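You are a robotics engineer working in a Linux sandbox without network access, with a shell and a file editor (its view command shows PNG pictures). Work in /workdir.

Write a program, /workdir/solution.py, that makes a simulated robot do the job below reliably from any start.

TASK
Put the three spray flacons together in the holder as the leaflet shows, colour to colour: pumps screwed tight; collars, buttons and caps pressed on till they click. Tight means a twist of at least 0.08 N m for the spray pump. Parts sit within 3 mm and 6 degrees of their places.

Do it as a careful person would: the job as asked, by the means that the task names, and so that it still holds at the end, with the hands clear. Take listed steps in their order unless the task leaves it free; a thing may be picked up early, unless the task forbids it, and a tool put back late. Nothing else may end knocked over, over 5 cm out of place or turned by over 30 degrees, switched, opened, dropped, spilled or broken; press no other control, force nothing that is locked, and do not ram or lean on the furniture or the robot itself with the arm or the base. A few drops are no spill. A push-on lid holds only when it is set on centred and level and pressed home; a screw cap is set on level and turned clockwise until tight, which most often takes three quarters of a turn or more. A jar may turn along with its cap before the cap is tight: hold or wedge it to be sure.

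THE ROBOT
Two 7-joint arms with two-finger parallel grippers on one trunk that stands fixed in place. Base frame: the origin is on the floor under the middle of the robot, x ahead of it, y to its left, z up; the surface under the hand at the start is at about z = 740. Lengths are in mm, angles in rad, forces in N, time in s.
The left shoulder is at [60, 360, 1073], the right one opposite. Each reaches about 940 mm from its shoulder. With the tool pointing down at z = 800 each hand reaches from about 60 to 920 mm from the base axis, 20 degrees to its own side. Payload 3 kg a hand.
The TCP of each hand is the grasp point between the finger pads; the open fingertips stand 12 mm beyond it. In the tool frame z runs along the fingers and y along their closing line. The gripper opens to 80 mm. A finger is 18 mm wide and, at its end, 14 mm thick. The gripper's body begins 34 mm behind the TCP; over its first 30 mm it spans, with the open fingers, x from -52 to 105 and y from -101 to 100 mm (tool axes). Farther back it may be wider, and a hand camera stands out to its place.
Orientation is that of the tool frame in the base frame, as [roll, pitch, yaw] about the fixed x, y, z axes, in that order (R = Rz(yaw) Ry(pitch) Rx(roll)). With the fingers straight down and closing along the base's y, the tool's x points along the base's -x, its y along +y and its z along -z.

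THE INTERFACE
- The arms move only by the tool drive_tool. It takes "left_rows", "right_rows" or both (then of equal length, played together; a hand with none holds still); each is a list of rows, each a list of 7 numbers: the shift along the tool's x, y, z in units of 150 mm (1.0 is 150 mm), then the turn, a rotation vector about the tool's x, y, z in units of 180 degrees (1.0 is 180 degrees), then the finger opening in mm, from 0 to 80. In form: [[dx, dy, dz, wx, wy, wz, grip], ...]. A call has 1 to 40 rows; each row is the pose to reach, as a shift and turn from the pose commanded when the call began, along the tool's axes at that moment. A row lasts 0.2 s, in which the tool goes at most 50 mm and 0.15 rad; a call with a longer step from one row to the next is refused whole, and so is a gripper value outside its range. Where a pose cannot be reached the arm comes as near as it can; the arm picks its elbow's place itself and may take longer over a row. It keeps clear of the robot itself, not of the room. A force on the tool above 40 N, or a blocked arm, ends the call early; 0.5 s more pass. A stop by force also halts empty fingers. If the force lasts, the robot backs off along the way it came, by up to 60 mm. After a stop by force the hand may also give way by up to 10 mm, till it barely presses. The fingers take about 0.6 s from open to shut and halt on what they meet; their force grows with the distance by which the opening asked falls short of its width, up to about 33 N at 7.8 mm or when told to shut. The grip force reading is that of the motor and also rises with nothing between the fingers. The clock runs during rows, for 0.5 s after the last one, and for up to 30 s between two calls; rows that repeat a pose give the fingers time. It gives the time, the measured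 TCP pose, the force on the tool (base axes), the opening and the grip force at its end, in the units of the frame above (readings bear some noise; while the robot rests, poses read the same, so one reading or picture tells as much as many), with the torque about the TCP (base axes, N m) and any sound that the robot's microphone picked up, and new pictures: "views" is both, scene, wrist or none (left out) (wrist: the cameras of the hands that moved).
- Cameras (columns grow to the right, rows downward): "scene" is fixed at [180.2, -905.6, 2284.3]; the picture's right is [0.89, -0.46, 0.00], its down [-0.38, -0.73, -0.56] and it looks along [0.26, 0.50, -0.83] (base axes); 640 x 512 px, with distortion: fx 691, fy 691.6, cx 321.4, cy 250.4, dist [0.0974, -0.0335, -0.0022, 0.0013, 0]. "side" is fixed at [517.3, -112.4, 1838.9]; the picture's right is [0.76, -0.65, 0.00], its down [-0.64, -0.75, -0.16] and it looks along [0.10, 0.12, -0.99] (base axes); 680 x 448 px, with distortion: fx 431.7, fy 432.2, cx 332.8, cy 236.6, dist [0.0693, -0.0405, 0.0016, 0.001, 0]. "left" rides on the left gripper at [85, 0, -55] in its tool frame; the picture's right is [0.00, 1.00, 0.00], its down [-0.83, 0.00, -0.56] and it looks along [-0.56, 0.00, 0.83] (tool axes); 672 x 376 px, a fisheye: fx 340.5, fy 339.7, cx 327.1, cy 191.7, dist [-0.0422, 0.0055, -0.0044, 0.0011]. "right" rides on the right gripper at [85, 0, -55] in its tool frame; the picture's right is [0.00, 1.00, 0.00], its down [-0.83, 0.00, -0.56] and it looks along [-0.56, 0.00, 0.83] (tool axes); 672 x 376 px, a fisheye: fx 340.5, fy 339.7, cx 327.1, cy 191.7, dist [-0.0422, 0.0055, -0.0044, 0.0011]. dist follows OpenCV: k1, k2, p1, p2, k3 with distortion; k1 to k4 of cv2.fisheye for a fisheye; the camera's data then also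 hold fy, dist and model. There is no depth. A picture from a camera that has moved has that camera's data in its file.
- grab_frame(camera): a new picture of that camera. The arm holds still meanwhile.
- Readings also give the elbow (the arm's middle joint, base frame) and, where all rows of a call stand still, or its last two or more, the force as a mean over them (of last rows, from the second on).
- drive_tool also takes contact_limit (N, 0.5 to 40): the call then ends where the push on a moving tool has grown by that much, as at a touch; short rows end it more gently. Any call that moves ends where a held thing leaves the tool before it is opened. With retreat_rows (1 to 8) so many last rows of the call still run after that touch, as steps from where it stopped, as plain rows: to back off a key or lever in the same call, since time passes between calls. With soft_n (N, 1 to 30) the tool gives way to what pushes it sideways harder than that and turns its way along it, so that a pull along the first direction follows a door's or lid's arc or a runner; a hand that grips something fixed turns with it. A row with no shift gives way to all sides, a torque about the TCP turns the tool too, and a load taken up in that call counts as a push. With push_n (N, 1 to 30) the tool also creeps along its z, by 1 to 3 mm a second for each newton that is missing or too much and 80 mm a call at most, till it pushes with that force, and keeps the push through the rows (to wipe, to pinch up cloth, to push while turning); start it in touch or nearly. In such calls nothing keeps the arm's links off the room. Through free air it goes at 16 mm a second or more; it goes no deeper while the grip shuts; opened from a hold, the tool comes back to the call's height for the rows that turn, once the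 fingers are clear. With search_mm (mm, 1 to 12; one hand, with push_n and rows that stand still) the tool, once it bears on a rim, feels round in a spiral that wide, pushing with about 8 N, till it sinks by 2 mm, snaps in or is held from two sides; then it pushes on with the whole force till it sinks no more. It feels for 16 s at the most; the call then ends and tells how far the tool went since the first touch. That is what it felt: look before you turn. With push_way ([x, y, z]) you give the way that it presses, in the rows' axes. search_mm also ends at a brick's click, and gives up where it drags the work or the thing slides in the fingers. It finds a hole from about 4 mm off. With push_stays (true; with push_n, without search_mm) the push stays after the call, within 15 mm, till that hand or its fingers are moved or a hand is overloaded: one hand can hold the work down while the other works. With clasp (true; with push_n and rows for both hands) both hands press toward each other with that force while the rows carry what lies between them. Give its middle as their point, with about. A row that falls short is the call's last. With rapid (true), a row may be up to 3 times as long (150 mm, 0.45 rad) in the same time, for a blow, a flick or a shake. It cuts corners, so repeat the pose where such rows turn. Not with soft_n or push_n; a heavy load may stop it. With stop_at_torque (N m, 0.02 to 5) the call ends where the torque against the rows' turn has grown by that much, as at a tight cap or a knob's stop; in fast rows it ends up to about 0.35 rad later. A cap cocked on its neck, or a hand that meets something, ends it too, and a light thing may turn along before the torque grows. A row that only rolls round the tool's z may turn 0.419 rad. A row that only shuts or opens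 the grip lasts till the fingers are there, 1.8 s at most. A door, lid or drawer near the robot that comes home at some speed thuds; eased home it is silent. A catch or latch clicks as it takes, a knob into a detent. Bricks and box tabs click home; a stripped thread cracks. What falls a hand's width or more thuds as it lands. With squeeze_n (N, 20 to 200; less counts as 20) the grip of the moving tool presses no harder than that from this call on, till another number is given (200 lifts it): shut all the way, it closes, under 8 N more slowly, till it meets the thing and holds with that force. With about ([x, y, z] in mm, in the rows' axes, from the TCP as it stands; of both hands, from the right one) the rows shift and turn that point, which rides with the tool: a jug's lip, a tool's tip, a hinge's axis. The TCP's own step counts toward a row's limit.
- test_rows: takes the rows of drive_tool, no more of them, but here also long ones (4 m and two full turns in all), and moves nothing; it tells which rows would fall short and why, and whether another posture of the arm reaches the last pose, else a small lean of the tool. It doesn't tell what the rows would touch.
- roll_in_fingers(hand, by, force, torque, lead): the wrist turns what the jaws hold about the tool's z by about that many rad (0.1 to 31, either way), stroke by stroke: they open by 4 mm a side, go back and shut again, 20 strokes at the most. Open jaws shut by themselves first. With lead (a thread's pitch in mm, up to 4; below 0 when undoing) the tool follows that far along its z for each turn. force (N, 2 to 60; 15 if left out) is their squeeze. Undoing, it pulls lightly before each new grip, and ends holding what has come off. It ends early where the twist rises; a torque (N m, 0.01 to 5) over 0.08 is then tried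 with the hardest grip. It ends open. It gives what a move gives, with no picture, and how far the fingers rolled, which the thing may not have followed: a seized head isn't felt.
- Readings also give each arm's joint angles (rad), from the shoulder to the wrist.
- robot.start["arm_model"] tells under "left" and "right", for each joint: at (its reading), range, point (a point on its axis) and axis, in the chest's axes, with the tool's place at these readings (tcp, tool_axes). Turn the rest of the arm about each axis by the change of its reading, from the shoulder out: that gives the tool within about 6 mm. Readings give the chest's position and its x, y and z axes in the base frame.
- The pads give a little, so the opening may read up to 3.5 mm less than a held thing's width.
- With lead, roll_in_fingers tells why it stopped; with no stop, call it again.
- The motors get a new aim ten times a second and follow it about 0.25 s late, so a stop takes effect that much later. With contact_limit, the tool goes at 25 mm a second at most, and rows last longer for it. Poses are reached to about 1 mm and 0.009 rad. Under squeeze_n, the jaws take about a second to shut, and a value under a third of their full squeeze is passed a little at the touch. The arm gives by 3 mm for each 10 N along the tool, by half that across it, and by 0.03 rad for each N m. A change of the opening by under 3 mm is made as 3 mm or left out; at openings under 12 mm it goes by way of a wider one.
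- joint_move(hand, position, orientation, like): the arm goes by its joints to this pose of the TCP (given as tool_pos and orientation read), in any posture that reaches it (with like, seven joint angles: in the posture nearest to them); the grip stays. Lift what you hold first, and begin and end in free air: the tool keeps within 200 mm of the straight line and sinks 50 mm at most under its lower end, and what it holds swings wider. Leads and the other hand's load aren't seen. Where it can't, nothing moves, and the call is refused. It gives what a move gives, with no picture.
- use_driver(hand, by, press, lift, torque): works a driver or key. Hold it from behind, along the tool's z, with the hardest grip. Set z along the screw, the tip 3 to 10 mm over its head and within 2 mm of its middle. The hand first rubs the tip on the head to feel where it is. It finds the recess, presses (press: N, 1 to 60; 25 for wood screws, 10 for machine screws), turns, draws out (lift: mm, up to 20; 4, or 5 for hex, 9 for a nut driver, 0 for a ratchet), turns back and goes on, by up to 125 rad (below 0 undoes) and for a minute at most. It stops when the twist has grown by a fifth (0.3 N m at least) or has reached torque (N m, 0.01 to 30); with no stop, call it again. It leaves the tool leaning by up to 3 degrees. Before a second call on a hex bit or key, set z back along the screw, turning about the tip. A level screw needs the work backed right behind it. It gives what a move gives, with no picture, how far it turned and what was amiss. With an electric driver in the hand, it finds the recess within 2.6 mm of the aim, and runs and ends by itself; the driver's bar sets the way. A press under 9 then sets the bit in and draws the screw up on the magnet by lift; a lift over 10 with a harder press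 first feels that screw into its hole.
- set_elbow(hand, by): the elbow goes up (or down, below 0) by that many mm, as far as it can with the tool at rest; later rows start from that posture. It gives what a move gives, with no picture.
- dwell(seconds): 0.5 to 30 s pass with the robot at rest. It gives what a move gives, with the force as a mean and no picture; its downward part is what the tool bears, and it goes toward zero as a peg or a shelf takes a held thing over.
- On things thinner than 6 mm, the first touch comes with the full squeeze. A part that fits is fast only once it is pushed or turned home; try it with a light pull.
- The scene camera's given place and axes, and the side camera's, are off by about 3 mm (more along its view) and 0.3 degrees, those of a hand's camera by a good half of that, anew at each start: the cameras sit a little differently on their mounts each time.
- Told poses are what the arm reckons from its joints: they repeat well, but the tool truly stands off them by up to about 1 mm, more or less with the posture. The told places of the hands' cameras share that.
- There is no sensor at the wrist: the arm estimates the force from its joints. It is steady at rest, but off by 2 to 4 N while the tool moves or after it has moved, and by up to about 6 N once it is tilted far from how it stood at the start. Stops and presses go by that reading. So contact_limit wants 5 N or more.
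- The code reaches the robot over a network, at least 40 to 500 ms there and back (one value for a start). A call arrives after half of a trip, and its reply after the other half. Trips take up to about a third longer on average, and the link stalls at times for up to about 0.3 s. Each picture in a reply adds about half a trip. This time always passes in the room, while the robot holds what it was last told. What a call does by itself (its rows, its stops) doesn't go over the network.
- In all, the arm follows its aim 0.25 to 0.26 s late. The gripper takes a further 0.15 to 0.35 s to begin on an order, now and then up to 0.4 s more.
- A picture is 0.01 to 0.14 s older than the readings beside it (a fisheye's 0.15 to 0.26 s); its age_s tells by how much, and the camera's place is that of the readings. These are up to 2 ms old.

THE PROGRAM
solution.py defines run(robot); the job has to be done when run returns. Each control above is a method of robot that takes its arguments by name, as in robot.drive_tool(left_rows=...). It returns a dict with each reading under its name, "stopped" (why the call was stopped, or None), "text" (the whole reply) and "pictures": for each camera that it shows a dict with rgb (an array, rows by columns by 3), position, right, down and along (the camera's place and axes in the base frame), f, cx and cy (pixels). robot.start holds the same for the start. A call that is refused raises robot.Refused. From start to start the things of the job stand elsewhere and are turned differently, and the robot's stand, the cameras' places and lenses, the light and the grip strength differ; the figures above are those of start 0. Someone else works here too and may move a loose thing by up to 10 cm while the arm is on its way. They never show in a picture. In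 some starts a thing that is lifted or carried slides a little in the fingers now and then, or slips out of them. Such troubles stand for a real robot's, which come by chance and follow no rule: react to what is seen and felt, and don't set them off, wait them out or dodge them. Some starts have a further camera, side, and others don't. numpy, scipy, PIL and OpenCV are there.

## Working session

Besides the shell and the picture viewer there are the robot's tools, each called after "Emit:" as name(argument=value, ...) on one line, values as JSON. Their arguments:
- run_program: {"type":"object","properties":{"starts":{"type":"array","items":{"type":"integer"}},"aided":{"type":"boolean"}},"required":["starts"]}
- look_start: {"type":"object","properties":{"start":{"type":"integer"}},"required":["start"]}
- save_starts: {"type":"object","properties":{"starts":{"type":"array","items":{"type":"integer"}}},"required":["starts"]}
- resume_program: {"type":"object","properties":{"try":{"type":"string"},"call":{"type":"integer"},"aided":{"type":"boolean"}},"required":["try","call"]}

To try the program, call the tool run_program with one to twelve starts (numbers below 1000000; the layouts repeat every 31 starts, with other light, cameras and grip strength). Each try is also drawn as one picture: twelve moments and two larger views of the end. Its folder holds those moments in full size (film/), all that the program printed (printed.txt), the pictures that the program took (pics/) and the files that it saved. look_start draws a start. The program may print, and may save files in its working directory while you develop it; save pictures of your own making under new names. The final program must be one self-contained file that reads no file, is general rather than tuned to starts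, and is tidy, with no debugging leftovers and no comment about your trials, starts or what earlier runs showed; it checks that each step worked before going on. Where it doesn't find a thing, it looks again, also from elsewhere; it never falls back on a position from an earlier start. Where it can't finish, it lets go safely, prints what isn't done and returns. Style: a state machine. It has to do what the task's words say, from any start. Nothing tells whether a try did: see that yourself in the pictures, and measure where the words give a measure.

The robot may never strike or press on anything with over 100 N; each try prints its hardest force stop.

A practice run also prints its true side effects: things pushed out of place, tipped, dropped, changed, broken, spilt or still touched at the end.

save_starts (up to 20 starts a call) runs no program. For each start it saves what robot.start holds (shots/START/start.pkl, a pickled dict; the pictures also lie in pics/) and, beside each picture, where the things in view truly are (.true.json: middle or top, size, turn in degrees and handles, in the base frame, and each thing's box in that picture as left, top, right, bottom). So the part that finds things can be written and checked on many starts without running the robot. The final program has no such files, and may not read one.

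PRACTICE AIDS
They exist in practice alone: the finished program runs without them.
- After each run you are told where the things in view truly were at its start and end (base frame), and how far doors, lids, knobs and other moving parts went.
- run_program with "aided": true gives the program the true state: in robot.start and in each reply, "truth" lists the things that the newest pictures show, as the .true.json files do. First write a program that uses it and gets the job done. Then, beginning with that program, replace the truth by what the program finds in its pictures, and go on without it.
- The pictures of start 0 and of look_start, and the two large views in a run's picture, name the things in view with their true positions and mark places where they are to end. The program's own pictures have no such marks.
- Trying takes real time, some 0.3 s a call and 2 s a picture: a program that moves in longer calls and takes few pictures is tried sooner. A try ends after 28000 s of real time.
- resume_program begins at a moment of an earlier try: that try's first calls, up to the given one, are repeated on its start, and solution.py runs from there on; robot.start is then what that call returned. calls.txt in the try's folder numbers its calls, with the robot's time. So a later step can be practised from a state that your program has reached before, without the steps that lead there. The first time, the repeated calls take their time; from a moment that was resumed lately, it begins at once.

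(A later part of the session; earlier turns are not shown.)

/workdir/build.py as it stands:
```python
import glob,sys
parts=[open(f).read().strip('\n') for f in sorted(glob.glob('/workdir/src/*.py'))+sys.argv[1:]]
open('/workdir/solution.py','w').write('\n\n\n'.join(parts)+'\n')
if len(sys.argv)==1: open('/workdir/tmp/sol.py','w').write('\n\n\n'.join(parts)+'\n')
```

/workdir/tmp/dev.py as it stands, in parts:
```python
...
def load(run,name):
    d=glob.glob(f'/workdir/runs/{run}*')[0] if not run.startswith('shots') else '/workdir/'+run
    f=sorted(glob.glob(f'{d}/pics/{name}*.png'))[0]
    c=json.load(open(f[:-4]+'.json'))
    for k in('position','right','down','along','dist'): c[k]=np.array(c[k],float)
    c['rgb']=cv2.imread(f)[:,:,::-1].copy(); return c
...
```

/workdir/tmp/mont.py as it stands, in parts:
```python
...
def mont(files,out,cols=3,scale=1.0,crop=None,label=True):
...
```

```bash
cd /workdir && cat exp/c1.py && cat tmp/dev.py tmp/mont.py tmp/dump.py
```

```text
import pickle, time
def view_pose(arm,target,dist,yaw,tilt):
    q=np.r_[0,0,0,yaw,tilt]; R=tool_axes(q)
    q[:3]=np.array(target)-R@np.array([-0.5592,0,0.829])*dist-R@CAMERA
    return q
def run(robot):
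    np.set_printoptions(precision=2,suppress=True,linewidth=200)
    arms=[Arm(robot,n) for n in('left','right')]; truth=robot.start['truth']; log=[]
    def go(arm,q,tag,z=900):
        if not np.isfinite(arm.strain(q)): q=arm.drawn_in(q)
        if not np.isfinite(arm.strain(q)): print('skip',tag,q); return
        q=arm.unwound(q); a=arm.pose
        if np.linalg.norm(a[:2]-q[:2])<70 and abs(a[3]-q[3])<0.1: z=0
        z=max(z,a[2],q[2])
        ok=arm.follow([np.r_[a[:2],z,a[3:]],np.r_[q[:2],z,q[3:]],q])
        m=arm.miss(q); w,bend,sway,roll=arm.posture(q)
        if not ok or m[0]>3 or m[1]>0.03: print('MISS',tag,m,arm.stopped,q,arm.joints)
        o=robot.grab_frame(camera=arm.name); p0=arm.place; arm.read(o)
        log.append(dict(tag=tag,hand=arm.name,goal=q,place=arm.place,axes=arm.axes,joints=arm.joints,width=arm.width,pred=(bend,sway,roll),miss=m,drift=arm.place-p0,pic=o['pictures'][arm.name]))
    for a in arms: a.park(); print(a.joints)
    H=[t for t in truth if t['name']=='flacon holder'][0]['centre']
    for a in arms:
        for x,y,tilt in((520,430,-5),(720,430,-15),(720,130,-15),(520,130,-5)):
            go(a,np.array([x,a.side*y,1030,0,tilt*DEG]),'survey')
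        c=np.array([H[0],H[1],766.]); c=a.drawn_in(np.r_[c[:2],870,0,0],690)[:3]; az=bearing(c-a.shoulder)
        for r in(100,10,-80,-170):
            go(a,np.r_[c,az+a.side*r*DEG,0],'holder')
        seen=set()
        for t in truth:
            kind=t['name'].split()[-1]; c=np.array(t['centre'])
            if kind=='holder' or (kind in('flacon','pump'))!=(a.side>0): continue
            if kind in seen and kind!='cap' and t['tilt']==0: continue
            seen.add(kind)
            if kind=='pump': c[2]=820
            az=bearing(c-a.shoulder); far=np.linalg.norm((c-a.shoulder)[:2])
            tilt=np.clip((far-770)/3,0,30)*DEG
            for s in(-30,30):
                q=np.r_[c+[0,0,max(10,{'flacon':17}.get(kind,0))],az,tilt]; R=tool_axes(q)
                go(a,shifted(q,45*UP-30*R[:,2]+s*R[:,1]),t['name'])
        a.follow([np.r_[a.pose[:2],950,a.pose[3:]]]); a.park()
    pickle.dump(dict(log=log,truth=truth),open('data.pkl','wb'))
import numpy as np, cv2, json, glob, pickle
from scipy.spatial.transform import Rotation as Rot
np.set_printoptions(precision=2, suppress=True, linewidth=200)
def load(run,name):
    d=glob.glob(f'/workdir/runs/{run}*')[0] if not run.startswith('shots') else '/workdir/'+run
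    f=sorted(glob.glob(f'{d}/pics/{name}*.png'))[0]
    c=json.load(open(f[:-4]+'.json'))
    for k in('position','right','down','along','dist'): c[k]=np.array(c[k],float)
    c['rgb']=cv2.imread(f)[:,:,::-1].copy(); return c
def proj(c,P):
    P=np.asarray(P,float)-c['position']; x=P@c['right'];y=P@c['down'];z=P@c['along']; k=c['dist']
    if c['model']=='fisheye':
        r=np.hypot(x,y)+1e-9; t=np.arctan2(r,z); td=t*(1+k[0]*t**2+k[1]*t**4+k[2]*t**6+k[3]*t**8); u=x/r*td; v=y/r*td
    else:
        a=x/z;b=y/z;r2=a*a+b*b;s=1+k[0]*r2+k[1]*r2**2+k[4]*r2**3
        u=a*s+2*k[2]*a*b+k[3]*(r2+2*a*a); v=b*s+k[2]*(r2+2*b*b)+2*k[3]*a*b
    return np.stack([u*c['f']+c['cx'],v*c['fy']+c['cy']],-1)
def rect(c,o,ex,ey,w,h,res):
    X,Y=np.meshgrid(np.arange(-w/2,w/2,res),np.arange(-h/2,h/2,res))
    P=np.array(o)+X[...,None]*np.array(ex)+Y[...,None]*np.array(ey)
    uv=proj(c,P).astype(np.float32)
    return cv2.remap(c['rgb'],uv[...,0],uv[...,1],cv2.INTER_CUBIC)[:,:,::-1].copy()
def grid(im,w,h,res,step=10):
    for x in np.arange(-200,201,step):
        if abs(x)<w/2:
            u=int(round((x+w/2)/res)); im[:6,u]=(0,255,255); im[-6:,u]=(0,255,255); cv2.putText(im,str(x),(u-8,18),0,0.33,(0,255,255),1)
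        if abs(x)<h/2:
            u=int(round((x+h/2)/res)); im[u,:6]=(0,255,255); im[u,-6:]=(0,255,255); cv2.putText(im,str(x),(8,u+3),0,0.33,(0,255,255),1)
    return im
import cv2,numpy as np,sys
def mont(files,out,cols=3,scale=1.0,crop=None,label=True):
    ims=[]
    for f in files:
        i=cv2.imread(f) if isinstance(f,str) else f
        if crop: i=i[crop[1]:crop[3],crop[0]:crop[2]]
        i=cv2.resize(i,None,fx=scale,fy=scale,interpolation=cv2.INTER_CUBIC if scale>1 else cv2.INTER_AREA)
        if label and isinstance(f,str): cv2.putText(i,f.split('/')[-1][:-4],(3,14),0,0.5,(0,255,255),1)
        ims.append(i)
    h=max(i.shape[0] for i in ims); w=max(i.shape[1] for i in ims)
    rows=(len(ims)+cols-1)//cols
    M=np.zeros((rows*h,cols*w,3),np.uint8)
    for k,i in enumerate(ims): M[k//cols*h:k//cols*h+i.shape[0],k%cols*w:k%cols*w+i.shape[1]]=i
    cv2.imwrite(out,M)
if __name__=='__main__':
    import glob
    d=glob.glob('runs/'+sys.argv[1]+'*')[0]; out=sys.argv[2]; cols=int(sys.argv[3]); sc=float(sys.argv[4])
    crop=None if sys.argv[5]=='-' else [int(x) for x in sys.argv[5].split(',')]
    fs=[]
    for a in sys.argv[6:]:
        fs+=sorted(glob.glob(f'{d}/pics/{a}*.png'))
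    mont(fs,'tmp/'+out+'.png',cols,sc,crop)
import json,glob,sys,pickle
for s in sys.argv[1:]:
    th={}
    for f in glob.glob(f'shots/{s}/pics/*.true.json'):
        for t in json.load(open(f))['things']:
            th[(t['name'],tuple(t['centre']))]=t
    d=pickle.load(open(f'shots/{s}/start.pkl','rb'))
    print('==',s,list(d['pictures']),d['left_tool_pos'],d['right_tool_pos'],d['chest position'])
    for k in sorted(th):
        t=th[k]; print('  ',t['name'],[int(x) for x in t['centre']],[int(x) for x in t['size']],t['yaw'],t['tilt'],t['foot_top_z'],{a:b for a,b in t.items() if a not in('name','centre','size','yaw','tilt','foot_top_z','box')} or '')
```

```bash
cd /workdir && sed -i "s/; p0=arm.place; arm.read(o)//; s/,drift=arm.place-p0//" exp/c1.py && python3 build.py exp/c1.py && python3 tmp/dump.py 6 9 25 3
```

```text
== 6 ['scene', 'right', 'left', 'side'] [580.5, 217.5, 1014.2] [537.0, -301.3, 1013.1] [0.1, 0.0, 1073.0]
   black push button [800, -472, 747] [13, 13, 14] 82.0 0 [740.0, 753.0] 
   black push button [836, -171, 746] [13, 13, 14] 172.0 90 [738.0, 754.0] 
   black push button [855, -218, 747] [13, 13, 14] -71.0 0 [740.0, 753.0] 
   blue flacon [657, 185, 783] [46, 30, 75] -44.0 0 [746.0, 821.0] 
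   blue flacon cap [731, -266, 761] [30, 30, 38] 120.0 90 [746.0, 776.0] 
   flacon holder [712, -11, 753] [230, 72, 26] 142.0 0 [740.0, 766.0] 
   gold collar [544, -268, 748] [24, 24, 16] 142.0 0 [740.0, 756.0] 
   gold collar [641, -437, 754] [24, 24, 16] -69.0 0 [746.0, 762.0] 
   gold collar [734, -418, 754] [24, 24, 16] 25.0 0 [746.0, 762.0] 
   green flacon [621, 340, 783] [46, 30, 75] 126.0 0 [746.0, 821.0] 
   green flacon cap [589, -332, 761] [30, 30, 38] -71.0 90 [746.0, 776.0] 
   red flacon [740, 317, 783] [46, 30, 75] 96.0 0 [746.0, 821.0] 
   red flacon cap [810, -331, 761] [30, 30, 38] -167.0 90 [746.0, 776.0] 
   spray pump [802, 329, 790] [20, 20, 78] -89.0 0 [751.0, 829.0] 
   spray pump [803, 259, 790] [20, 20, 78] -89.0 0 [751.0, 829.0] 
   spray pump [804, 189, 790] [20, 20, 78] -89.0 0 [751.0, 829.0] 
== 9 ['scene', 'right', 'left', 'side'] [536.3, 342.5, 1070.9] [541.4, -130.3, 1026.6] [0.0, 0.0, 1073.2]
   black push button [546, -59, 747] [13, 13, 14] 170.0 0 [740.0, 753.0] 
   black push button [596, -280, 753] [13, 13, 14] 71.0 0 [746.0, 759.0] 
   black push button [611, -138, 753] [13, 13, 14] -130.0 0 [746.0, 759.0] 
   blue flacon [647, 353, 783] [46, 30, 75] -32.0 0 [746.0, 821.0] 
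   blue flacon cap [833, -27, 755] [30, 30, 38] 0.0 90 [740.0, 770.0] 
   flacon holder [668, 145, 753] [230, 72, 26] 123.0 0 [740.0, 766.0] 
   gold collar [545, -215, 748] [24, 24, 16] -103.0 0 [740.0, 756.0] 
   gold collar [635, -279, 754] [24, 24, 16] -137.0 0 [746.0, 762.0] 
   gold collar [740, -289, 754] [24, 24, 16] 33.0 0 [746.0, 762.0] 
   green flacon [670, 426, 783] [46, 30, 75] 4.0 0 [746.0, 821.0] 
   green flacon cap [677, -179, 761] [30, 30, 38] -115.0 90 [746.0, 776.0] 
   red flacon [709, 509, 783] [46, 30, 75] 135.0 0 [746.0, 821.0] 
   red flacon cap [706, -26, 755] [30, 30, 38] 13.0 90 [740.0, 770.0] 
   spray pump [774, 544, 790] [20, 20, 78] -75.0 0 [751.0, 829.0] 
   spray pump [792, 476, 790] [20, 20, 78] -75.0 0 [751.0, 829.0] 
   spray pump [810, 409, 790] [20, 20, 78] -75.0 0 [751.0, 829.0] 
== 25 ['scene', 'right', 'left', 'side'] [497.2, 160.7, 1070.6] [469.5, -220.2, 1020.4] [0.1, -0.0, 1073.1]
   black push button [536, -170, 746] [13, 13, 14] 78.0 90 [738.0, 754.0] 
   black push button [546, -338, 747] [13, 13, 14] 65.0 0 [740.0, 753.0] 
   black push button [581, -264, 753] [13, 13, 14] 121.0 0 [746.0, 759.0] 
   blue flacon [742, 328, 783] [46, 30, 75] -76.0 0 [746.0, 821.0] 
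   blue flacon cap [817, -183, 761] [30, 30, 38] 160.0 90 [746.0, 776.0] 
   flacon holder [686, 37, 753] [230, 72, 26] 130.0 0 [740.0, 766.0] 
   gold collar [598, -306, 754] [24, 24, 16] -6.0 0 [746.0, 762.0] 
   gold collar [766, -235, 754] [24, 24, 16] -124.0 0 [746.0, 762.0] 
   gold collar [857, -132, 748] [24, 24, 16] -145.0 0 [740.0, 756.0] 
   green flacon [733, 241, 783] [46, 30, 75] 152.0 0 [746.0, 821.0] 
   green flacon cap [683, -452, 755] [30, 30, 38] -68.0 90 [740.0, 770.0] 
   red flacon [616, 364, 783] [46, 30, 75] 75.0 0 [746.0, 821.0] 
   red flacon cap [711, -322, 761] [30, 30, 38] 122.0 90 [746.0, 776.0] 
   spray pump [806, 391, 790] [20, 20, 78] -88.0 0 [751.0, 829.0] 
   spray pump [808, 321, 790] [20, 20, 78] -88.0 0 [751.0, 829.0] 
   spray pump [810, 251, 790] [20, 20, 78] -88.0 0 [751.0, 829.0] 
== 3 ['scene', 'right', 'left', 'side'] [608.2, 209.6, 1040.5] [580.6, -225.6, 1035.8] [-0.0, -0.0, 1073.2]
   black push button [697, -473, 747] [13, 13, 14] -35.0 90 [739.0, 754.0] 
   black push button [746, -347, 753] [13, 13, 14] 165.0 0 [746.0, 759.0] 
   black push button [782, -469, 747] [13, 13, 14] 169.0 0 [740.0, 753.0] 
   blue flacon [771, 306, 783] [46, 30, 75] 16.0 0 [746.0, 821.0] 
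   blue flacon cap [824, -274, 761] [30, 30, 38] -99.0 90 [746.0, 776.0] 
   flacon holder [775, 11, 753] [230, 72, 26] 94.0 0 [740.0, 766.0] 
   gold collar [773, -179, 748] [24, 24, 16] 17.0 0 [740.0, 756.0] 
   gold collar [811, -326, 754] [24, 24, 16] -146.0 0 [746.0, 762.0] 
   gold collar [908, -176, 748] [24, 24, 16] 154.0 0 [740.0, 756.0] 
   green flacon [770, 410, 783] [46, 30, 75] 3.0 0 [746.0, 821.0] 
   green flacon cap [642, -395, 761] [30, 30, 38] 154.0 90 [746.0, 776.0] 
   red flacon [698, 337, 783] [46, 30, 75] -176.0 0 [746.0, 821.0] 
   red flacon cap [798, -408, 761] [30, 30, 38] 98.0 90 [746.0, 776.0] 
   spray pump [853, 239, 790] [20, 20, 78] -93.0 0 [751.0, 829.0] 
   spray pump [857, 309, 790] [20, 20, 78] -93.0 0 [751.0, 829.0] 
   spray pump [861, 378, 790] [20, 20, 78] -93.0 0 [751.0, 829.0] 
```

Emit:
run_program(starts=[6], aided=true)

```text
start 6: the program ran to its end; ended at 135 s after 68 calls; force stops 0; side effects: none; picture: runs/016_start6/film.png
truly, at the start (base frame, mm): flacon holder middle [712.0, -11.0, 753.0], turned 142.0 degrees; red flacon middle [740.0, 317.0, 783.0], turned 96.0 degrees; green flacon middle [621.0, 340.0, 783.0], turned 126.0 degrees; blue flacon middle [657.0, 185.0, 783.0], turned -44.0 degrees; spray pump middle [802.0, 329.0, 790.0], turned -89.0 degrees; gold collar middle [544.0, -268.0, 748.0], turned 142.0 degrees; black push button middle [836.0, -171.0, 746.0], turned 172.0 degrees; red flacon cap middle [810.0, -331.0, 761.0], turned -167.0 degrees; spray pump middle [803.0, 259.0, 790.0], turned -89.0 degrees; gold collar middle [641.0, -437.0, 754.0], turned -69.0 degrees; black push button middle [855.0, -218.0, 747.0], turned -71.0 degrees; green flacon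 cap middle [589.0, -332.0, 761.0], turned -71.0 degrees; spray pump middle [804.0, 189.0, 790.0], turned -89.0 degrees; gold collar middle [734.0, -418.0, 754.0], turned 25.0 degrees; black push button middle [800.0, -472.0, 747.0], turned 82.0 degrees; blue flacon cap middle [731.0, -266.0, 761.0], turned 120.0 degrees
truly, at the end (base frame, mm): flacon holder middle [712.0, -11.0, 753.0], turned 142.0 degrees; red flacon middle [740.0, 317.0, 783.0], turned 96.0 degrees; green flacon middle [621.0, 340.0, 783.0], turned 126.0 degrees; blue flacon middle [657.0, 185.0, 783.0], turned -44.0 degrees; spray pump middle [802.0, 329.0, 790.0], turned -89.0 degrees; gold collar middle [544.0, -268.0, 748.0], turned 142.0 degrees; black push button middle [836.0, -171.0, 746.0], turned 172.0 degrees; red flacon cap middle [810.0, -331.0, 761.0], turned -167.0 degrees; spray pump middle [803.0, 259.0, 790.0], turned -89.0 degrees; gold collar middle [641.0, -437.0, 754.0], turned -69.0 degrees; black push button middle [855.0, -218.0, 747.0], turned -71.0 degrees; green flacon cap middle [589.0, -332.0, 761.0], turned -71.0 degrees; spray pump middle [804.0, 189.0, 790.0], turned -89.0 degrees; gold collar middle [734.0, -418.0, 754.0], turned 25.0 degrees; black push button middle [800.0, -472.0, 747.0], turned 82.0 degrees; blue flacon cap middle [731.0, -266.0, 761.0], turned 120.0 degrees
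[-0.38 -0.56  0.01  2.65  0.01  1.06 -0.37]
[-0.38 -0.56  0.02  2.65  0.01  1.06 -0.37]
```

Emit:
run_program(starts=[9,25,3], aided=true)

```text
start 9: the program ran to its end; ended at 130 s after 68 calls; force stops 0; side effects: none; picture: runs/017_start9/film.png
truly, at the start (base frame, mm): flacon holder middle [668.0, 145.0, 753.0], turned 123.0 degrees; red flacon middle [709.0, 509.0, 783.0], turned 135.0 degrees; green flacon middle [670.0, 426.0, 783.0], turned 4.0 degrees; blue flacon middle [647.0, 353.0, 783.0], turned -32.0 degrees; spray pump middle [774.0, 544.0, 790.0], turned -75.0 degrees; gold collar middle [635.0, -279.0, 754.0], turned -137.0 degrees; black push button middle [611.0, -138.0, 753.0], turned -130.0 degrees; red flacon cap middle [706.0, -26.0, 755.0], turned 13.0 degrees; spray pump middle [792.0, 476.0, 790.0], turned -75.0 degrees; gold collar middle [740.0, -289.0, 754.0], turned 33.0 degrees; black push button middle [596.0, -280.0, 753.0], turned 71.0 degrees; green flacon cap middle [677.0, -179.0, 761.0], turned -115.0 degrees; spray pump middle [810.0, 409.0, 790.0], turned -75.0 degrees; gold collar middle [545.0, -215.0, 748.0], turned -103.0 degrees; black push button middle [546.0, -59.0, 747.0], turned 170.0 degrees; blue flacon cap middle [833.0, -27.0, 755.0], turned 0.0 degrees
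truly, at the end (base frame, mm): flacon holder middle [668.0, 145.0, 753.0], turned 123.0 degrees; red flacon middle [709.0, 509.0, 783.0], turned 135.0 degrees; green flacon middle [670.0, 426.0, 783.0], turned 4.0 degrees; blue flacon middle [647.0, 353.0, 783.0], turned -32.0 degrees; spray pump middle [774.0, 544.0, 790.0], turned -75.0 degrees; gold collar middle [635.0, -279.0, 754.0], turned -137.0 degrees; black push button middle [611.0, -138.0, 753.0], turned -130.0 degrees; red flacon cap middle [706.0, -26.0, 755.0], turned 13.0 degrees; spray pump middle [792.0, 476.0, 790.0], turned -75.0 degrees; gold collar middle [740.0, -289.0, 754.0], turned 33.0 degrees; black push button middle [596.0, -280.0, 753.0], turned 71.0 degrees; green flacon cap middle [677.0, -179.0, 761.0], turned -115.0 degrees; spray pump middle [810.0, 409.0, 790.0], turned -75.0 degrees; gold collar middle [545.0, -215.0, 748.0], turned -103.0 degrees; black push button middle [546.0, -59.0, 747.0], turned 170.0 degrees; blue flacon cap middle [833.0, -27.0, 755.0], turned 0.0 degrees
[-0.38 -0.56  0.02  2.65  0.01  1.06 -0.37]
[-0.39 -0.56  0.02  2.65  0.01  1.05 -0.38]

start 25: the program ran to its end; ended at 143 s after 68 calls; force stops 0; side effects: none; picture: runs/017_start25/film.png
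truly, at the start (base frame, mm): flacon holder middle [686.0, 37.0, 753.0], turned 130.0 degrees; red flacon middle [616.0, 364.0, 783.0], turned 75.0 degrees; green flacon middle [733.0, 241.0, 783.0], turned 152.0 degrees; blue flacon middle [742.0, 328.0, 783.0], turned -76.0 degrees; spray pump middle [806.0, 391.0, 790.0], turned -88.0 degrees; gold collar middle [857.0, -132.0, 748.0], turned -145.0 degrees; black push button middle [536.0, -170.0, 746.0], turned 78.0 degrees; red flacon cap middle [711.0, -322.0, 761.0], turned 122.0 degrees; spray pump middle [808.0, 321.0, 790.0], turned -88.0 degrees; gold collar middle [598.0, -306.0, 754.0], turned -6.0 degrees; black push button middle [546.0, -338.0, 747.0], turned 65.0 degrees; green flacon cap middle [683.0, -452.0, 755.0], turned -68.0 degrees; spray pump middle [810.0, 251.0, 790.0], turned -88.0 degrees; gold collar middle [766.0, -235.0, 754.0], turned -124.0 degrees; black push button middle [581.0, -264.0, 753.0], turned 121.0 degrees; blue flacon cap middle [817.0, -183.0, 761.0], turned 160.0 degrees
truly, at the end (base frame, mm): flacon holder middle [686.0, 37.0, 753.0], turned 130.0 degrees; red flacon middle [616.0, 364.0, 783.0], turned 75.0 degrees; green flacon middle [733.0, 241.0, 783.0], turned 152.0 degrees; blue flacon middle [742.0, 328.0, 783.0], turned -76.0 degrees; spray pump middle [806.0, 391.0, 790.0], turned -88.0 degrees; gold collar middle [857.0, -132.0, 748.0], turned -145.0 degrees; black push button middle [536.0, -170.0, 746.0], turned 78.0 degrees; red flacon cap middle [711.0, -322.0, 761.0], turned 122.0 degrees; spray pump middle [808.0, 321.0, 790.0], turned -88.0 degrees; gold collar middle [598.0, -306.0, 754.0], turned -6.0 degrees; black push button middle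 [546.0, -338.0, 747.0], turned 65.0 degrees; green flacon cap middle [683.0, -452.0, 755.0], turned -68.0 degrees; spray pump middle [810.0, 251.0, 790.0], turned -88.0 degrees; gold collar middle [766.0, -235.0, 754.0], turned -124.0 degrees; black push button middle [581.0, -264.0, 753.0], turned 121.0 degrees; blue flacon cap middle [817.0, -183.0, 761.0], turned 160.0 degrees
[-0.38 -0.56  0.01  2.65  0.02  1.06 -0.38]
[-0.39 -0.56  0.02  2.65  0.01  1.05 -0.37]

start 3: the program ran to its end; ended at 131 s after 72 calls; force stops 0; side effects: none; picture: runs/017_start3/film.png
truly, at the start (base frame, mm): flacon holder middle [775.0, 11.0, 753.0], turned 94.0 degrees; red flacon middle [698.0, 337.0, 783.0], turned -176.0 degrees; green flacon middle [770.0, 410.0, 783.0], turned 3.0 degrees; blue flacon middle [771.0, 306.0, 783.0], turned 16.0 degrees; spray pump middle [861.0, 378.0, 790.0], turned -93.0 degrees; gold collar middle [773.0, -179.0, 748.0], turned 17.0 degrees; black push button middle [746.0, -347.0, 753.0], turned 165.0 degrees; red flacon cap middle [798.0, -408.0, 761.0], turned 98.0 degrees; spray pump middle [857.0, 309.0, 790.0], turned -93.0 degrees; gold collar middle [908.0, -176.0, 748.0], turned 154.0 degrees; black push button middle [782.0, -469.0, 747.0], turned 169.0 degrees; green flacon cap middle [642.0, -395.0, 761.0], turned 154.0 degrees; spray pump middle [853.0, 239.0, 790.0], turned -93.0 degrees; gold collar middle [811.0, -326.0, 754.0], turned -146.0 degrees; black push button middle [697.0, -473.0, 747.0], turned -35.0 degrees; blue flacon cap middle [824.0, -274.0, 761.0], turned -99.0 degrees
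truly, at the end (base frame, mm): flacon holder middle [775.0, 11.0, 753.0], turned 94.0 degrees; red flacon middle [698.0, 337.0, 783.0], turned -176.0 degrees; green flacon middle [770.0, 410.0, 783.0], turned 3.0 degrees; blue flacon middle [771.0, 306.0, 783.0], turned 16.0 degrees; spray pump middle [861.0, 378.0, 790.0], turned -93.0 degrees; gold collar middle [773.0, -179.0, 748.0], turned 17.0 degrees; black push button middle [746.0, -347.0, 753.0], turned 165.0 degrees; red flacon cap middle [798.0, -408.0, 761.0], turned 98.0 degrees; spray pump middle [857.0, 309.0, 790.0], turned -93.0 degrees; gold collar middle [908.0, -176.0, 748.0], turned 154.0 degrees; black push button middle [782.0, -469.0, 747.0], turned 169.0 degrees; green flacon cap middle [642.0, -395.0, 761.0], turned 154.0 degrees; spray pump middle [853.0, 239.0, 790.0], turned -93.0 degrees; gold collar middle [811.0, -326.0, 754.0], turned -146.0 degrees; black push button middle [697.0, -473.0, 747.0], turned -35.0 degrees; blue flacon cap middle [824.0, -274.0, 761.0], turned -99.0 degrees
[-0.38 -0.56  0.02  2.65  0.01  1.06 -0.38]
[-0.39 -0.56  0.02  2.65  0.01  1.06 -0.38]
```

```bash
cd /workdir; ls runs; ls -la --time-style=full-iso runs/016_start6 runs/016_start6/pics | head -60; cat runs/016_start6/calls.txt | head -70
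```

```text
003_start7
004_start0
005_start1
006_start1
007_start1
008_start1
009_start1
010_start1
011_start1
012_start1
013_start1
014_start1
015_start25
015_start3
015_start6
015_start9
016_start6
017_start25
017_start3
017_start9
runs/016_start6:
total 23508
drwxr-xr-x  4 agent agent     4096 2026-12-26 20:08:11.411982445 +0000 .
drwxr-xr-x 22 agent agent     4096 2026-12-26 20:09:39.863978472 +0000 ..
-rw-r--r--  1 agent agent     1437 1970-01-01 00:00:00.000000000 +0000 calls.txt
-rw-r--r--  1 agent agent 22770534 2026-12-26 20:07:53.743983238 +0000 data.pkl
drwxr-xr-x  2 agent agent     4096 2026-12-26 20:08:11.395982445 +0000 film
-rw-r--r--  1 agent agent  1257960 1970-01-01 00:00:00.000000000 +0000 film.png
drwxr-xr-x  2 agent agent     4096 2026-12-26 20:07:44.314176412 +0000 pics
-rw-r--r--  1 agent agent       88 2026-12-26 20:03:11.601835109 +0000 printed.txt
-rw-r--r--  1 agent agent    11155 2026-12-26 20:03:01.693398296 +0000 solution.py

runs/016_start6/pics:
total 9856
drwxr-xr-x 2 agent agent   4096 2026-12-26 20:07:44.314176412 +0000 .
drwxr-xr-x 4 agent agent   4096 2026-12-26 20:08:11.411982445 +0000 ..
-rw-r--r-- 1 agent agent    268 1970-01-01 00:00:00.000000000 +0000 000_left.json
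-rw-r--r-- 1 agent agent 289722 1970-01-01 00:00:00.000000000 +0000 000_left.png
-rw-r--r-- 1 agent agent    271 1970-01-01 00:00:00.000000000 +0000 000_right.json
-rw-r--r-- 1 agent agent 289042 1970-01-01 00:00:00.000000000 +0000 000_right.png
-rw-r--r-- 1 agent agent    275 1970-01-01 00:00:00.000000000 +0000 000_scene.json
-rw-r--r-- 1 agent agent 447661 1970-01-01 00:00:00.000000000 +0000 000_scene.png
-rw-r--r-- 1 agent agent    274 1970-01-01 00:00:00.000000000 +0000 000_side.json
-rw-r--r-- 1 agent agent 359565 1970-01-01 00:00:00.000000000 +0000 000_side.png
-rw-r--r-- 1 agent agent    269 1970-01-01 00:00:00.000000000 +0000 005_left.json
-rw-r--r-- 1 agent agent 278301 1970-01-01 00:00:00.000000000 +0000 005_left.png
-rw-r--r-- 1 agent agent    268 1970-01-01 00:00:00.000000000 +0000 007_left.json
-rw-r--r-- 1 agent agent 286752 1970-01-01 00:00:00.000000000 +0000 007_left.png
-rw-r--r-- 1 agent agent    266 1970-01-01 00:00:00.000000000 +0000 010_left.json
-rw-r--r-- 1 agent agent 285162 1970-01-01 00:00:00.000000000 +0000 010_left.png
-rw-r--r-- 1 agent agent    270 1970-01-01 00:00:00.000000000 +0000 012_left.json
-rw-r--r-- 1 agent agent 286420 1970-01-01 00:00:00.000000000 +0000 012_left.png
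-rw-r--r-- 1 agent agent    271 1970-01-01 00:00:00.000000000 +0000 015_left.json
-rw-r--r-- 1 agent agent 280877 1970-01-01 00:00:00.000000000 +0000 015_left.png
-rw-r--r-- 1 agent agent    273 1970-01-01 00:00:00.000000000 +0000 017_left.json
-rw-r--r-- 1 agent agent 276513 1970-01-01 00:00:00.000000000 +0000 017_left.png
-rw-r--r-- 1 agent agent    275 1970-01-01 00:00:00.000000000 +0000 020_left.json
-rw-r--r-- 1 agent agent 295771 1970-01-01 00:00:00.000000000 +0000 020_left.png
-rw-r--r-- 1 agent agent    275 1970-01-01 00:00:00.000000000 +0000 023_left.json
-rw-r--r-- 1 agent agent 285910 1970-01-01 00:00:00.000000000 +0000 023_left.png
-rw-r--r-- 1 agent agent    273 1970-01-01 00:00:00.000000000 +0000 027_left.json
-rw-r--r-- 1 agent agent 271773 1970-01-01 00:00:00.000000000 +0000 027_left.png
-rw-r--r-- 1 agent agent    272 1970-01-01 00:00:00.000000000 +0000 029_left.json
-rw-r--r-- 1 agent agent 270030 1970-01-01 00:00:00.000000000 +0000 029_left.png
-rw-r--r-- 1 agent agent    270 1970-01-01 00:00:00.000000000 +0000 032_left.json
-rw-r--r-- 1 agent agent 272217 1970-01-01 00:00:00.000000000 +0000 032_left.png
-rw-r--r-- 1 agent agent    274 1970-01-01 00:00:00.000000000 +0000 034_left.json
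-rw-r--r-- 1 agent agent 269330 1970-01-01 00:00:00.000000000 +0000 034_left.png
-rw-r--r-- 1 agent agent    271 1970-01-01 00:00:00.000000000 +0000 040_right.json
-rw-r--r-- 1 agent agent 279760 1970-01-01 00:00:00.000000000 +0000 040_right.png
-rw-r--r-- 1 agent agent    271 1970-01-01 00:00:00.000000000 +0000 042_right.json
-rw-r--r-- 1 agent agent 269398 1970-01-01 00:00:00.000000000 +0000 042_right.png
-rw-r--r-- 1 agent agent    271 1970-01-01 00:00:00.000000000 +0000 045_right.json
-rw-r--r-- 1 agent agent 294011 1970-01-01 00:00:00.000000000 +0000 045_right.png
-rw-r--r-- 1 agent agent    269 1970-01-01 00:00:00.000000000 +0000 047_right.json
-rw-r--r-- 1 agent agent 293171 1970-01-01 00:00:00.000000000 +0000 047_right.png
-rw-r--r-- 1 agent agent    272 1970-01-01 00:00:00.000000000 +0000 050_right.json
-rw-r--r-- 1 agent agent 309226 1970-01-01 00:00:00.000000000 +0000 050_right.png
-rw-r--r-- 1 agent agent    270 1970-01-01 00:00:00.000000000 +0000 052_right.json
-rw-r--r-- 1 agent agent 312714 1970-01-01 00:00:00.000000000 +0000 052_right.png
1 2.0 s joint_move
2 4.6 s joint_move
3 7.0 s drive_tool
4 7.3 s grab_frame
5 10.1 s drive_tool
6 10.4 s grab_frame
7 13.8 s drive_tool
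8 14.2 s grab_frame
9 17.0 s drive_tool
10 17.3 s grab_frame
11 21.9 s drive_tool
12 22.2 s grab_frame
13 26.8 s drive_tool
14 27.1 s grab_frame
15 31.7 s drive_tool
16 32.0 s grab_frame
17 36.6 s drive_tool
18 37.0 s grab_frame
19 41.4 s drive_tool
20 45.4 s drive_tool
21 45.7 s grab_frame
22 47.9 s drive_tool
23 48.3 s grab_frame
24 50.7 s drive_tool
25 51.0 s grab_frame
26 53.5 s drive_tool
27 53.8 s grab_frame
28 56.0 s drive_tool
29 59.3 s joint_move
30 62.4 s drive_tool
31 62.8 s grab_frame
32 65.6 s drive_tool
33 65.9 s grab_frame
34 69.3 s drive_tool
35 69.7 s grab_frame
36 72.5 s drive_tool
37 72.8 s grab_frame
38 77.4 s drive_tool
39 77.7 s grab_frame
40 82.3 s drive_tool
41 82.6 s grab_frame
42 87.2 s drive_tool
43 87.5 s grab_frame
44 92.2 s drive_tool
45 92.5 s grab_frame
46 96.9 s drive_tool
47 100.9 s drive_tool
48 101.2 s grab_frame
49 103.5 s drive_tool
50 103.8 s grab_frame
51 107.8 s drive_tool
52 108.1 s grab_frame
53 110.3 s drive_tool
54 110.7 s grab_frame
55 114.5 s drive_tool
56 114.8 s grab_frame
57 117.0 s drive_tool
58 117.3 s grab_frame
59 120.7 s drive_tool
60 121.0 s grab_frame
61 123.2 s drive_tool
62 123.6 s grab_frame
63 126.8 s drive_tool
64 127.1 s grab_frame
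65 129.2 s drive_tool
66 129.6 s grab_frame
67 132.0 s drive_tool
68 134.8 s joint_move
```

```bash
cd /workdir; ls -la --time-style=full-iso runs/017*/ | grep -E "data.pkl|solution|runs"; cat > tmp/t3.py <<'E'
import pickle,numpy as np,cv2,sys
sys.path.insert(0,'tmp'); from mont import mont
np.set_printoptions(precision=2,suppress=True,linewidth=200)
for r in ['016_start6','017_start9','017_start25','017_start3']:
    d=pickle.load(open(f'runs/{r}/data.pkl','rb'))
    if r.endswith('3'):
      for i,l in enumerate(d['log']):
        print(i,l['tag'][:12],l['hand'][0],np.r_[l['goal'][:3],np.degrees(l['goal'][3:])].round(0),l['joints'],np.array(l['pred']),np.array(l['miss']))
    mont([l['pic']['rgb'][:,:,::-1].copy() for l in d['log']],f'tmp/m_{r}.png',4,0.7)
print(d['truth'][0])
E
python3 tmp/t3.py
```

```text
runs/017_start25/:
-rw-r--r--  1 agent agent 22770534 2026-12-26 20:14:42.275964891 +0000 data.pkl
-rw-r--r--  1 agent agent    11155 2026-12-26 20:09:37.389114767 +0000 solution.py
runs/017_start3/:
-rw-r--r--  1 agent agent 24288400 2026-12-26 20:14:34.195965254 +0000 data.pkl
-rw-r--r--  1 agent agent    11155 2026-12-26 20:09:39.871944124 +0000 solution.py
runs/017_start9/:
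-rw-r--r--  1 agent agent 22770534 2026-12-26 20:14:13.323966192 +0000 data.pkl
-rw-r--r--  1 agent agent    11155 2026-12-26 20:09:34.281205606 +0000 solution.py
0 survey l [ 520.  430. 1030.   -0.   -5.] [-0.31 -0.15  0.16  2.33  0.01  1.05 -0.15] [ 1.04  0.01 -0.14] [0.79 0.01]
1 survey l [ 720.  430. 1030.   -0.  -15.] [-0.21  0.58  0.16  1.31 -0.11  1.52 -0.04] [ 1.52  0.03 -0.09] [0.9 0. ]
2 survey l [ 720.  130. 1030.    0.  -15.] [ 0.16  0.74  0.26  1.07 -0.08  1.6   0.38] [ 1.6  -0.08  0.3 ] [1.24 0.  ]
3 survey l [ 520.  130. 1030.    0.   -5.] [ 0.07 -0.02  0.38  2.19  0.05  1.04  0.43] [ 1.05 -0.04  0.43] [0.9  0.01]
4 holder l [759.  19. 870.  74.   0.] [ 0.37  1.    0.14  1.03 -0.13  1.11  1.8 ] [1.1  0.   1.75] [1.38 0.01]
5 holder l [759.  19. 870. -16.   0.] [ 0.23  1.03  0.38  1.04 -0.37  1.13  0.32] [1.1  0.   0.17] [0.57 0.  ]
6 holder l [ 759.   19.  870. -106.    0.] [ 0.12  1.09  0.61  1.02 -0.58  1.18 -1.18] [ 1.1  0.  -1.4] [0.31 0.  ]
7 holder l [ 759.   19.  870. -196.    0.] [ 0.04  1.17  0.8   0.99 -0.77  1.25 -2.69] [ 1.1   0.   -2.97] [0.75 0.  ]
8 red flacon l [697. 307. 875.  -2.   0.] [-0.22  0.55  0.33  1.86 -0.24  0.78  0.19] [0.75 0.   0.05] [0.65 0.01]
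9 red flacon l [699. 367. 875.  -2.   0.] [-0.29  0.54  0.3   1.87 -0.23  0.76  0.11] [ 0.75  0.   -0.05] [0.74 0.01]
10 spray pump l [856. 348. 905.   1.  10.] [-0.16  0.91  0.27  1.19 -0.27  0.9   0.16] [0.88 0.01 0.04] [0.91 0.01]
11 spray pump l [855. 408. 905.   1.  10.] [-0.24  0.91  0.27  1.19 -0.25  0.9   0.08] [ 0.88 -0.01 -0.04] [0.68 0.  ]
12 survey r [ 520. -430. 1030.    0.   -5.] [-0.31 -0.15  0.16  2.33  0.02  1.04 -0.16] [ 1.04 -0.01  0.14] [0.94 0.  ]
13 survey r [ 720. -430. 1030.   -0.  -15.] [-0.21  0.57  0.16  1.32 -0.11  1.51 -0.04] [ 1.52 -0.03  0.09] [1.57 0.  ]
14 survey r [ 720. -130. 1030.   -0.  -15.] [ 0.15  0.74  0.26  1.06 -0.08  1.6   0.37] [ 1.6   0.08 -0.3 ] [0.88 0.  ]
15 survey r [ 520. -130. 1030.   -0.   -5.] [ 0.08 -0.02  0.37  2.18  0.05  1.05  0.42] [ 1.05  0.04 -0.43] [0.78 0.  ]
16 holder r [751.  -2. 870. -73.   0.] [ 0.39  1.    0.14  1.04 -0.13  1.11  1.8 ] [ 1.1   0.   -1.75] [0.63 0.  ]
17 holder r [751.  -2. 870.  17.   0.] [ 0.25  1.03  0.39  1.04 -0.38  1.13  0.32] [ 1.1   0.   -0.17] [0.79 0.  ]
18 holder r [751.  -2. 870. 107.   0.] [ 0.14  1.1   0.62  1.01 -0.59  1.2  -1.18] [1.1 0.  1.4] [0.49 0.  ]
19 holder r [ 751.   -2.  870. -163.    0.] [ 0.05  1.17  0.81  1.   -0.79  1.24 -2.69] [1.1  0.   2.97] [0.71 0.  ]
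20 gold collar r [ 780. -208.  833. -346.    0.] [-0.05  0.91  0.35  1.35 -0.34  0.94  0.13] [0.9  0.   0.04] [0.75 0.  ]
21 gold collar r [ 766. -150.  833.   14.    0.] [ 0.04  0.92  0.35  1.35 -0.34  0.94  0.21] [ 0.9   0.   -0.04] [0.83 0.  ]
22 black push b r [ 747. -377.  838.    1.    0.] [-0.27  0.73  0.28  1.65 -0.27  0.8   0.12] [0.79 0.   0.04] [1.71 0.01]
23 black push b r [ 745. -317.  838.    1.    0.] [-0.18  0.74  0.29  1.64 -0.26  0.81  0.2 ] [ 0.79  0.   -0.04] [0.77 0.  ]
24 red flacon c r [ 796. -438.  846.   -4.    0.] [-0.28  0.89  0.25  1.33 -0.24  0.96  0.07] [0.93 0.   0.04] [0.44 0.  ]
25 red flacon c r [ 800. -378.  846.   -4.    0.] [-0.2   0.89  0.25  1.33 -0.24  0.96  0.16] [ 0.93  0.   -0.04] [0.66 0.  ]
26 green flacon r [ 640. -425.  846.   -3.    0.] [-0.39  0.46  0.28  2.09 -0.22  0.61  0.1 ] [0.6  0.   0.05] [1.45 0.  ]
27 green flacon r [ 644. -365.  846.   -3.    0.] [-0.3   0.46  0.29  2.1  -0.23  0.61  0.2 ] [ 0.6   0.   -0.05] [1.14 0.01]
28 black push b r [ 692. -503.  832.  -10.    0.] [-0.43  0.64  0.23  1.82 -0.2   0.71  0.08] [0.69 0.   0.05] [0.62 0.01]
29 black push b r [ 702. -443.  832.  -10.    0.] [-0.35  0.64  0.23  1.83 -0.21  0.7   0.18] [ 0.69  0.   -0.05] [0.61 0.  ]
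30 blue flacon  r [ 827. -304.  846.    6.    0.] [-0.09  1.01  0.27  1.1  -0.26  1.06  0.07] [1.03 0.   0.04] [0.4  0.01]
31 blue flacon  r [ 821. -244.  846.    6.    0.] [-0.04  1.01  0.31  1.11 -0.3   1.05  0.17] [ 1.03  0.   -0.04] [0.94 0.  ]
{'name': 'flacon holder', 'centre': [775.0, 11.0, 753.0], 'size': [230.0, 72.0, 26.0], 'yaw': 94.0, 'tilt': 0, 'foot_top_z': [740.0, 766.0]}
```

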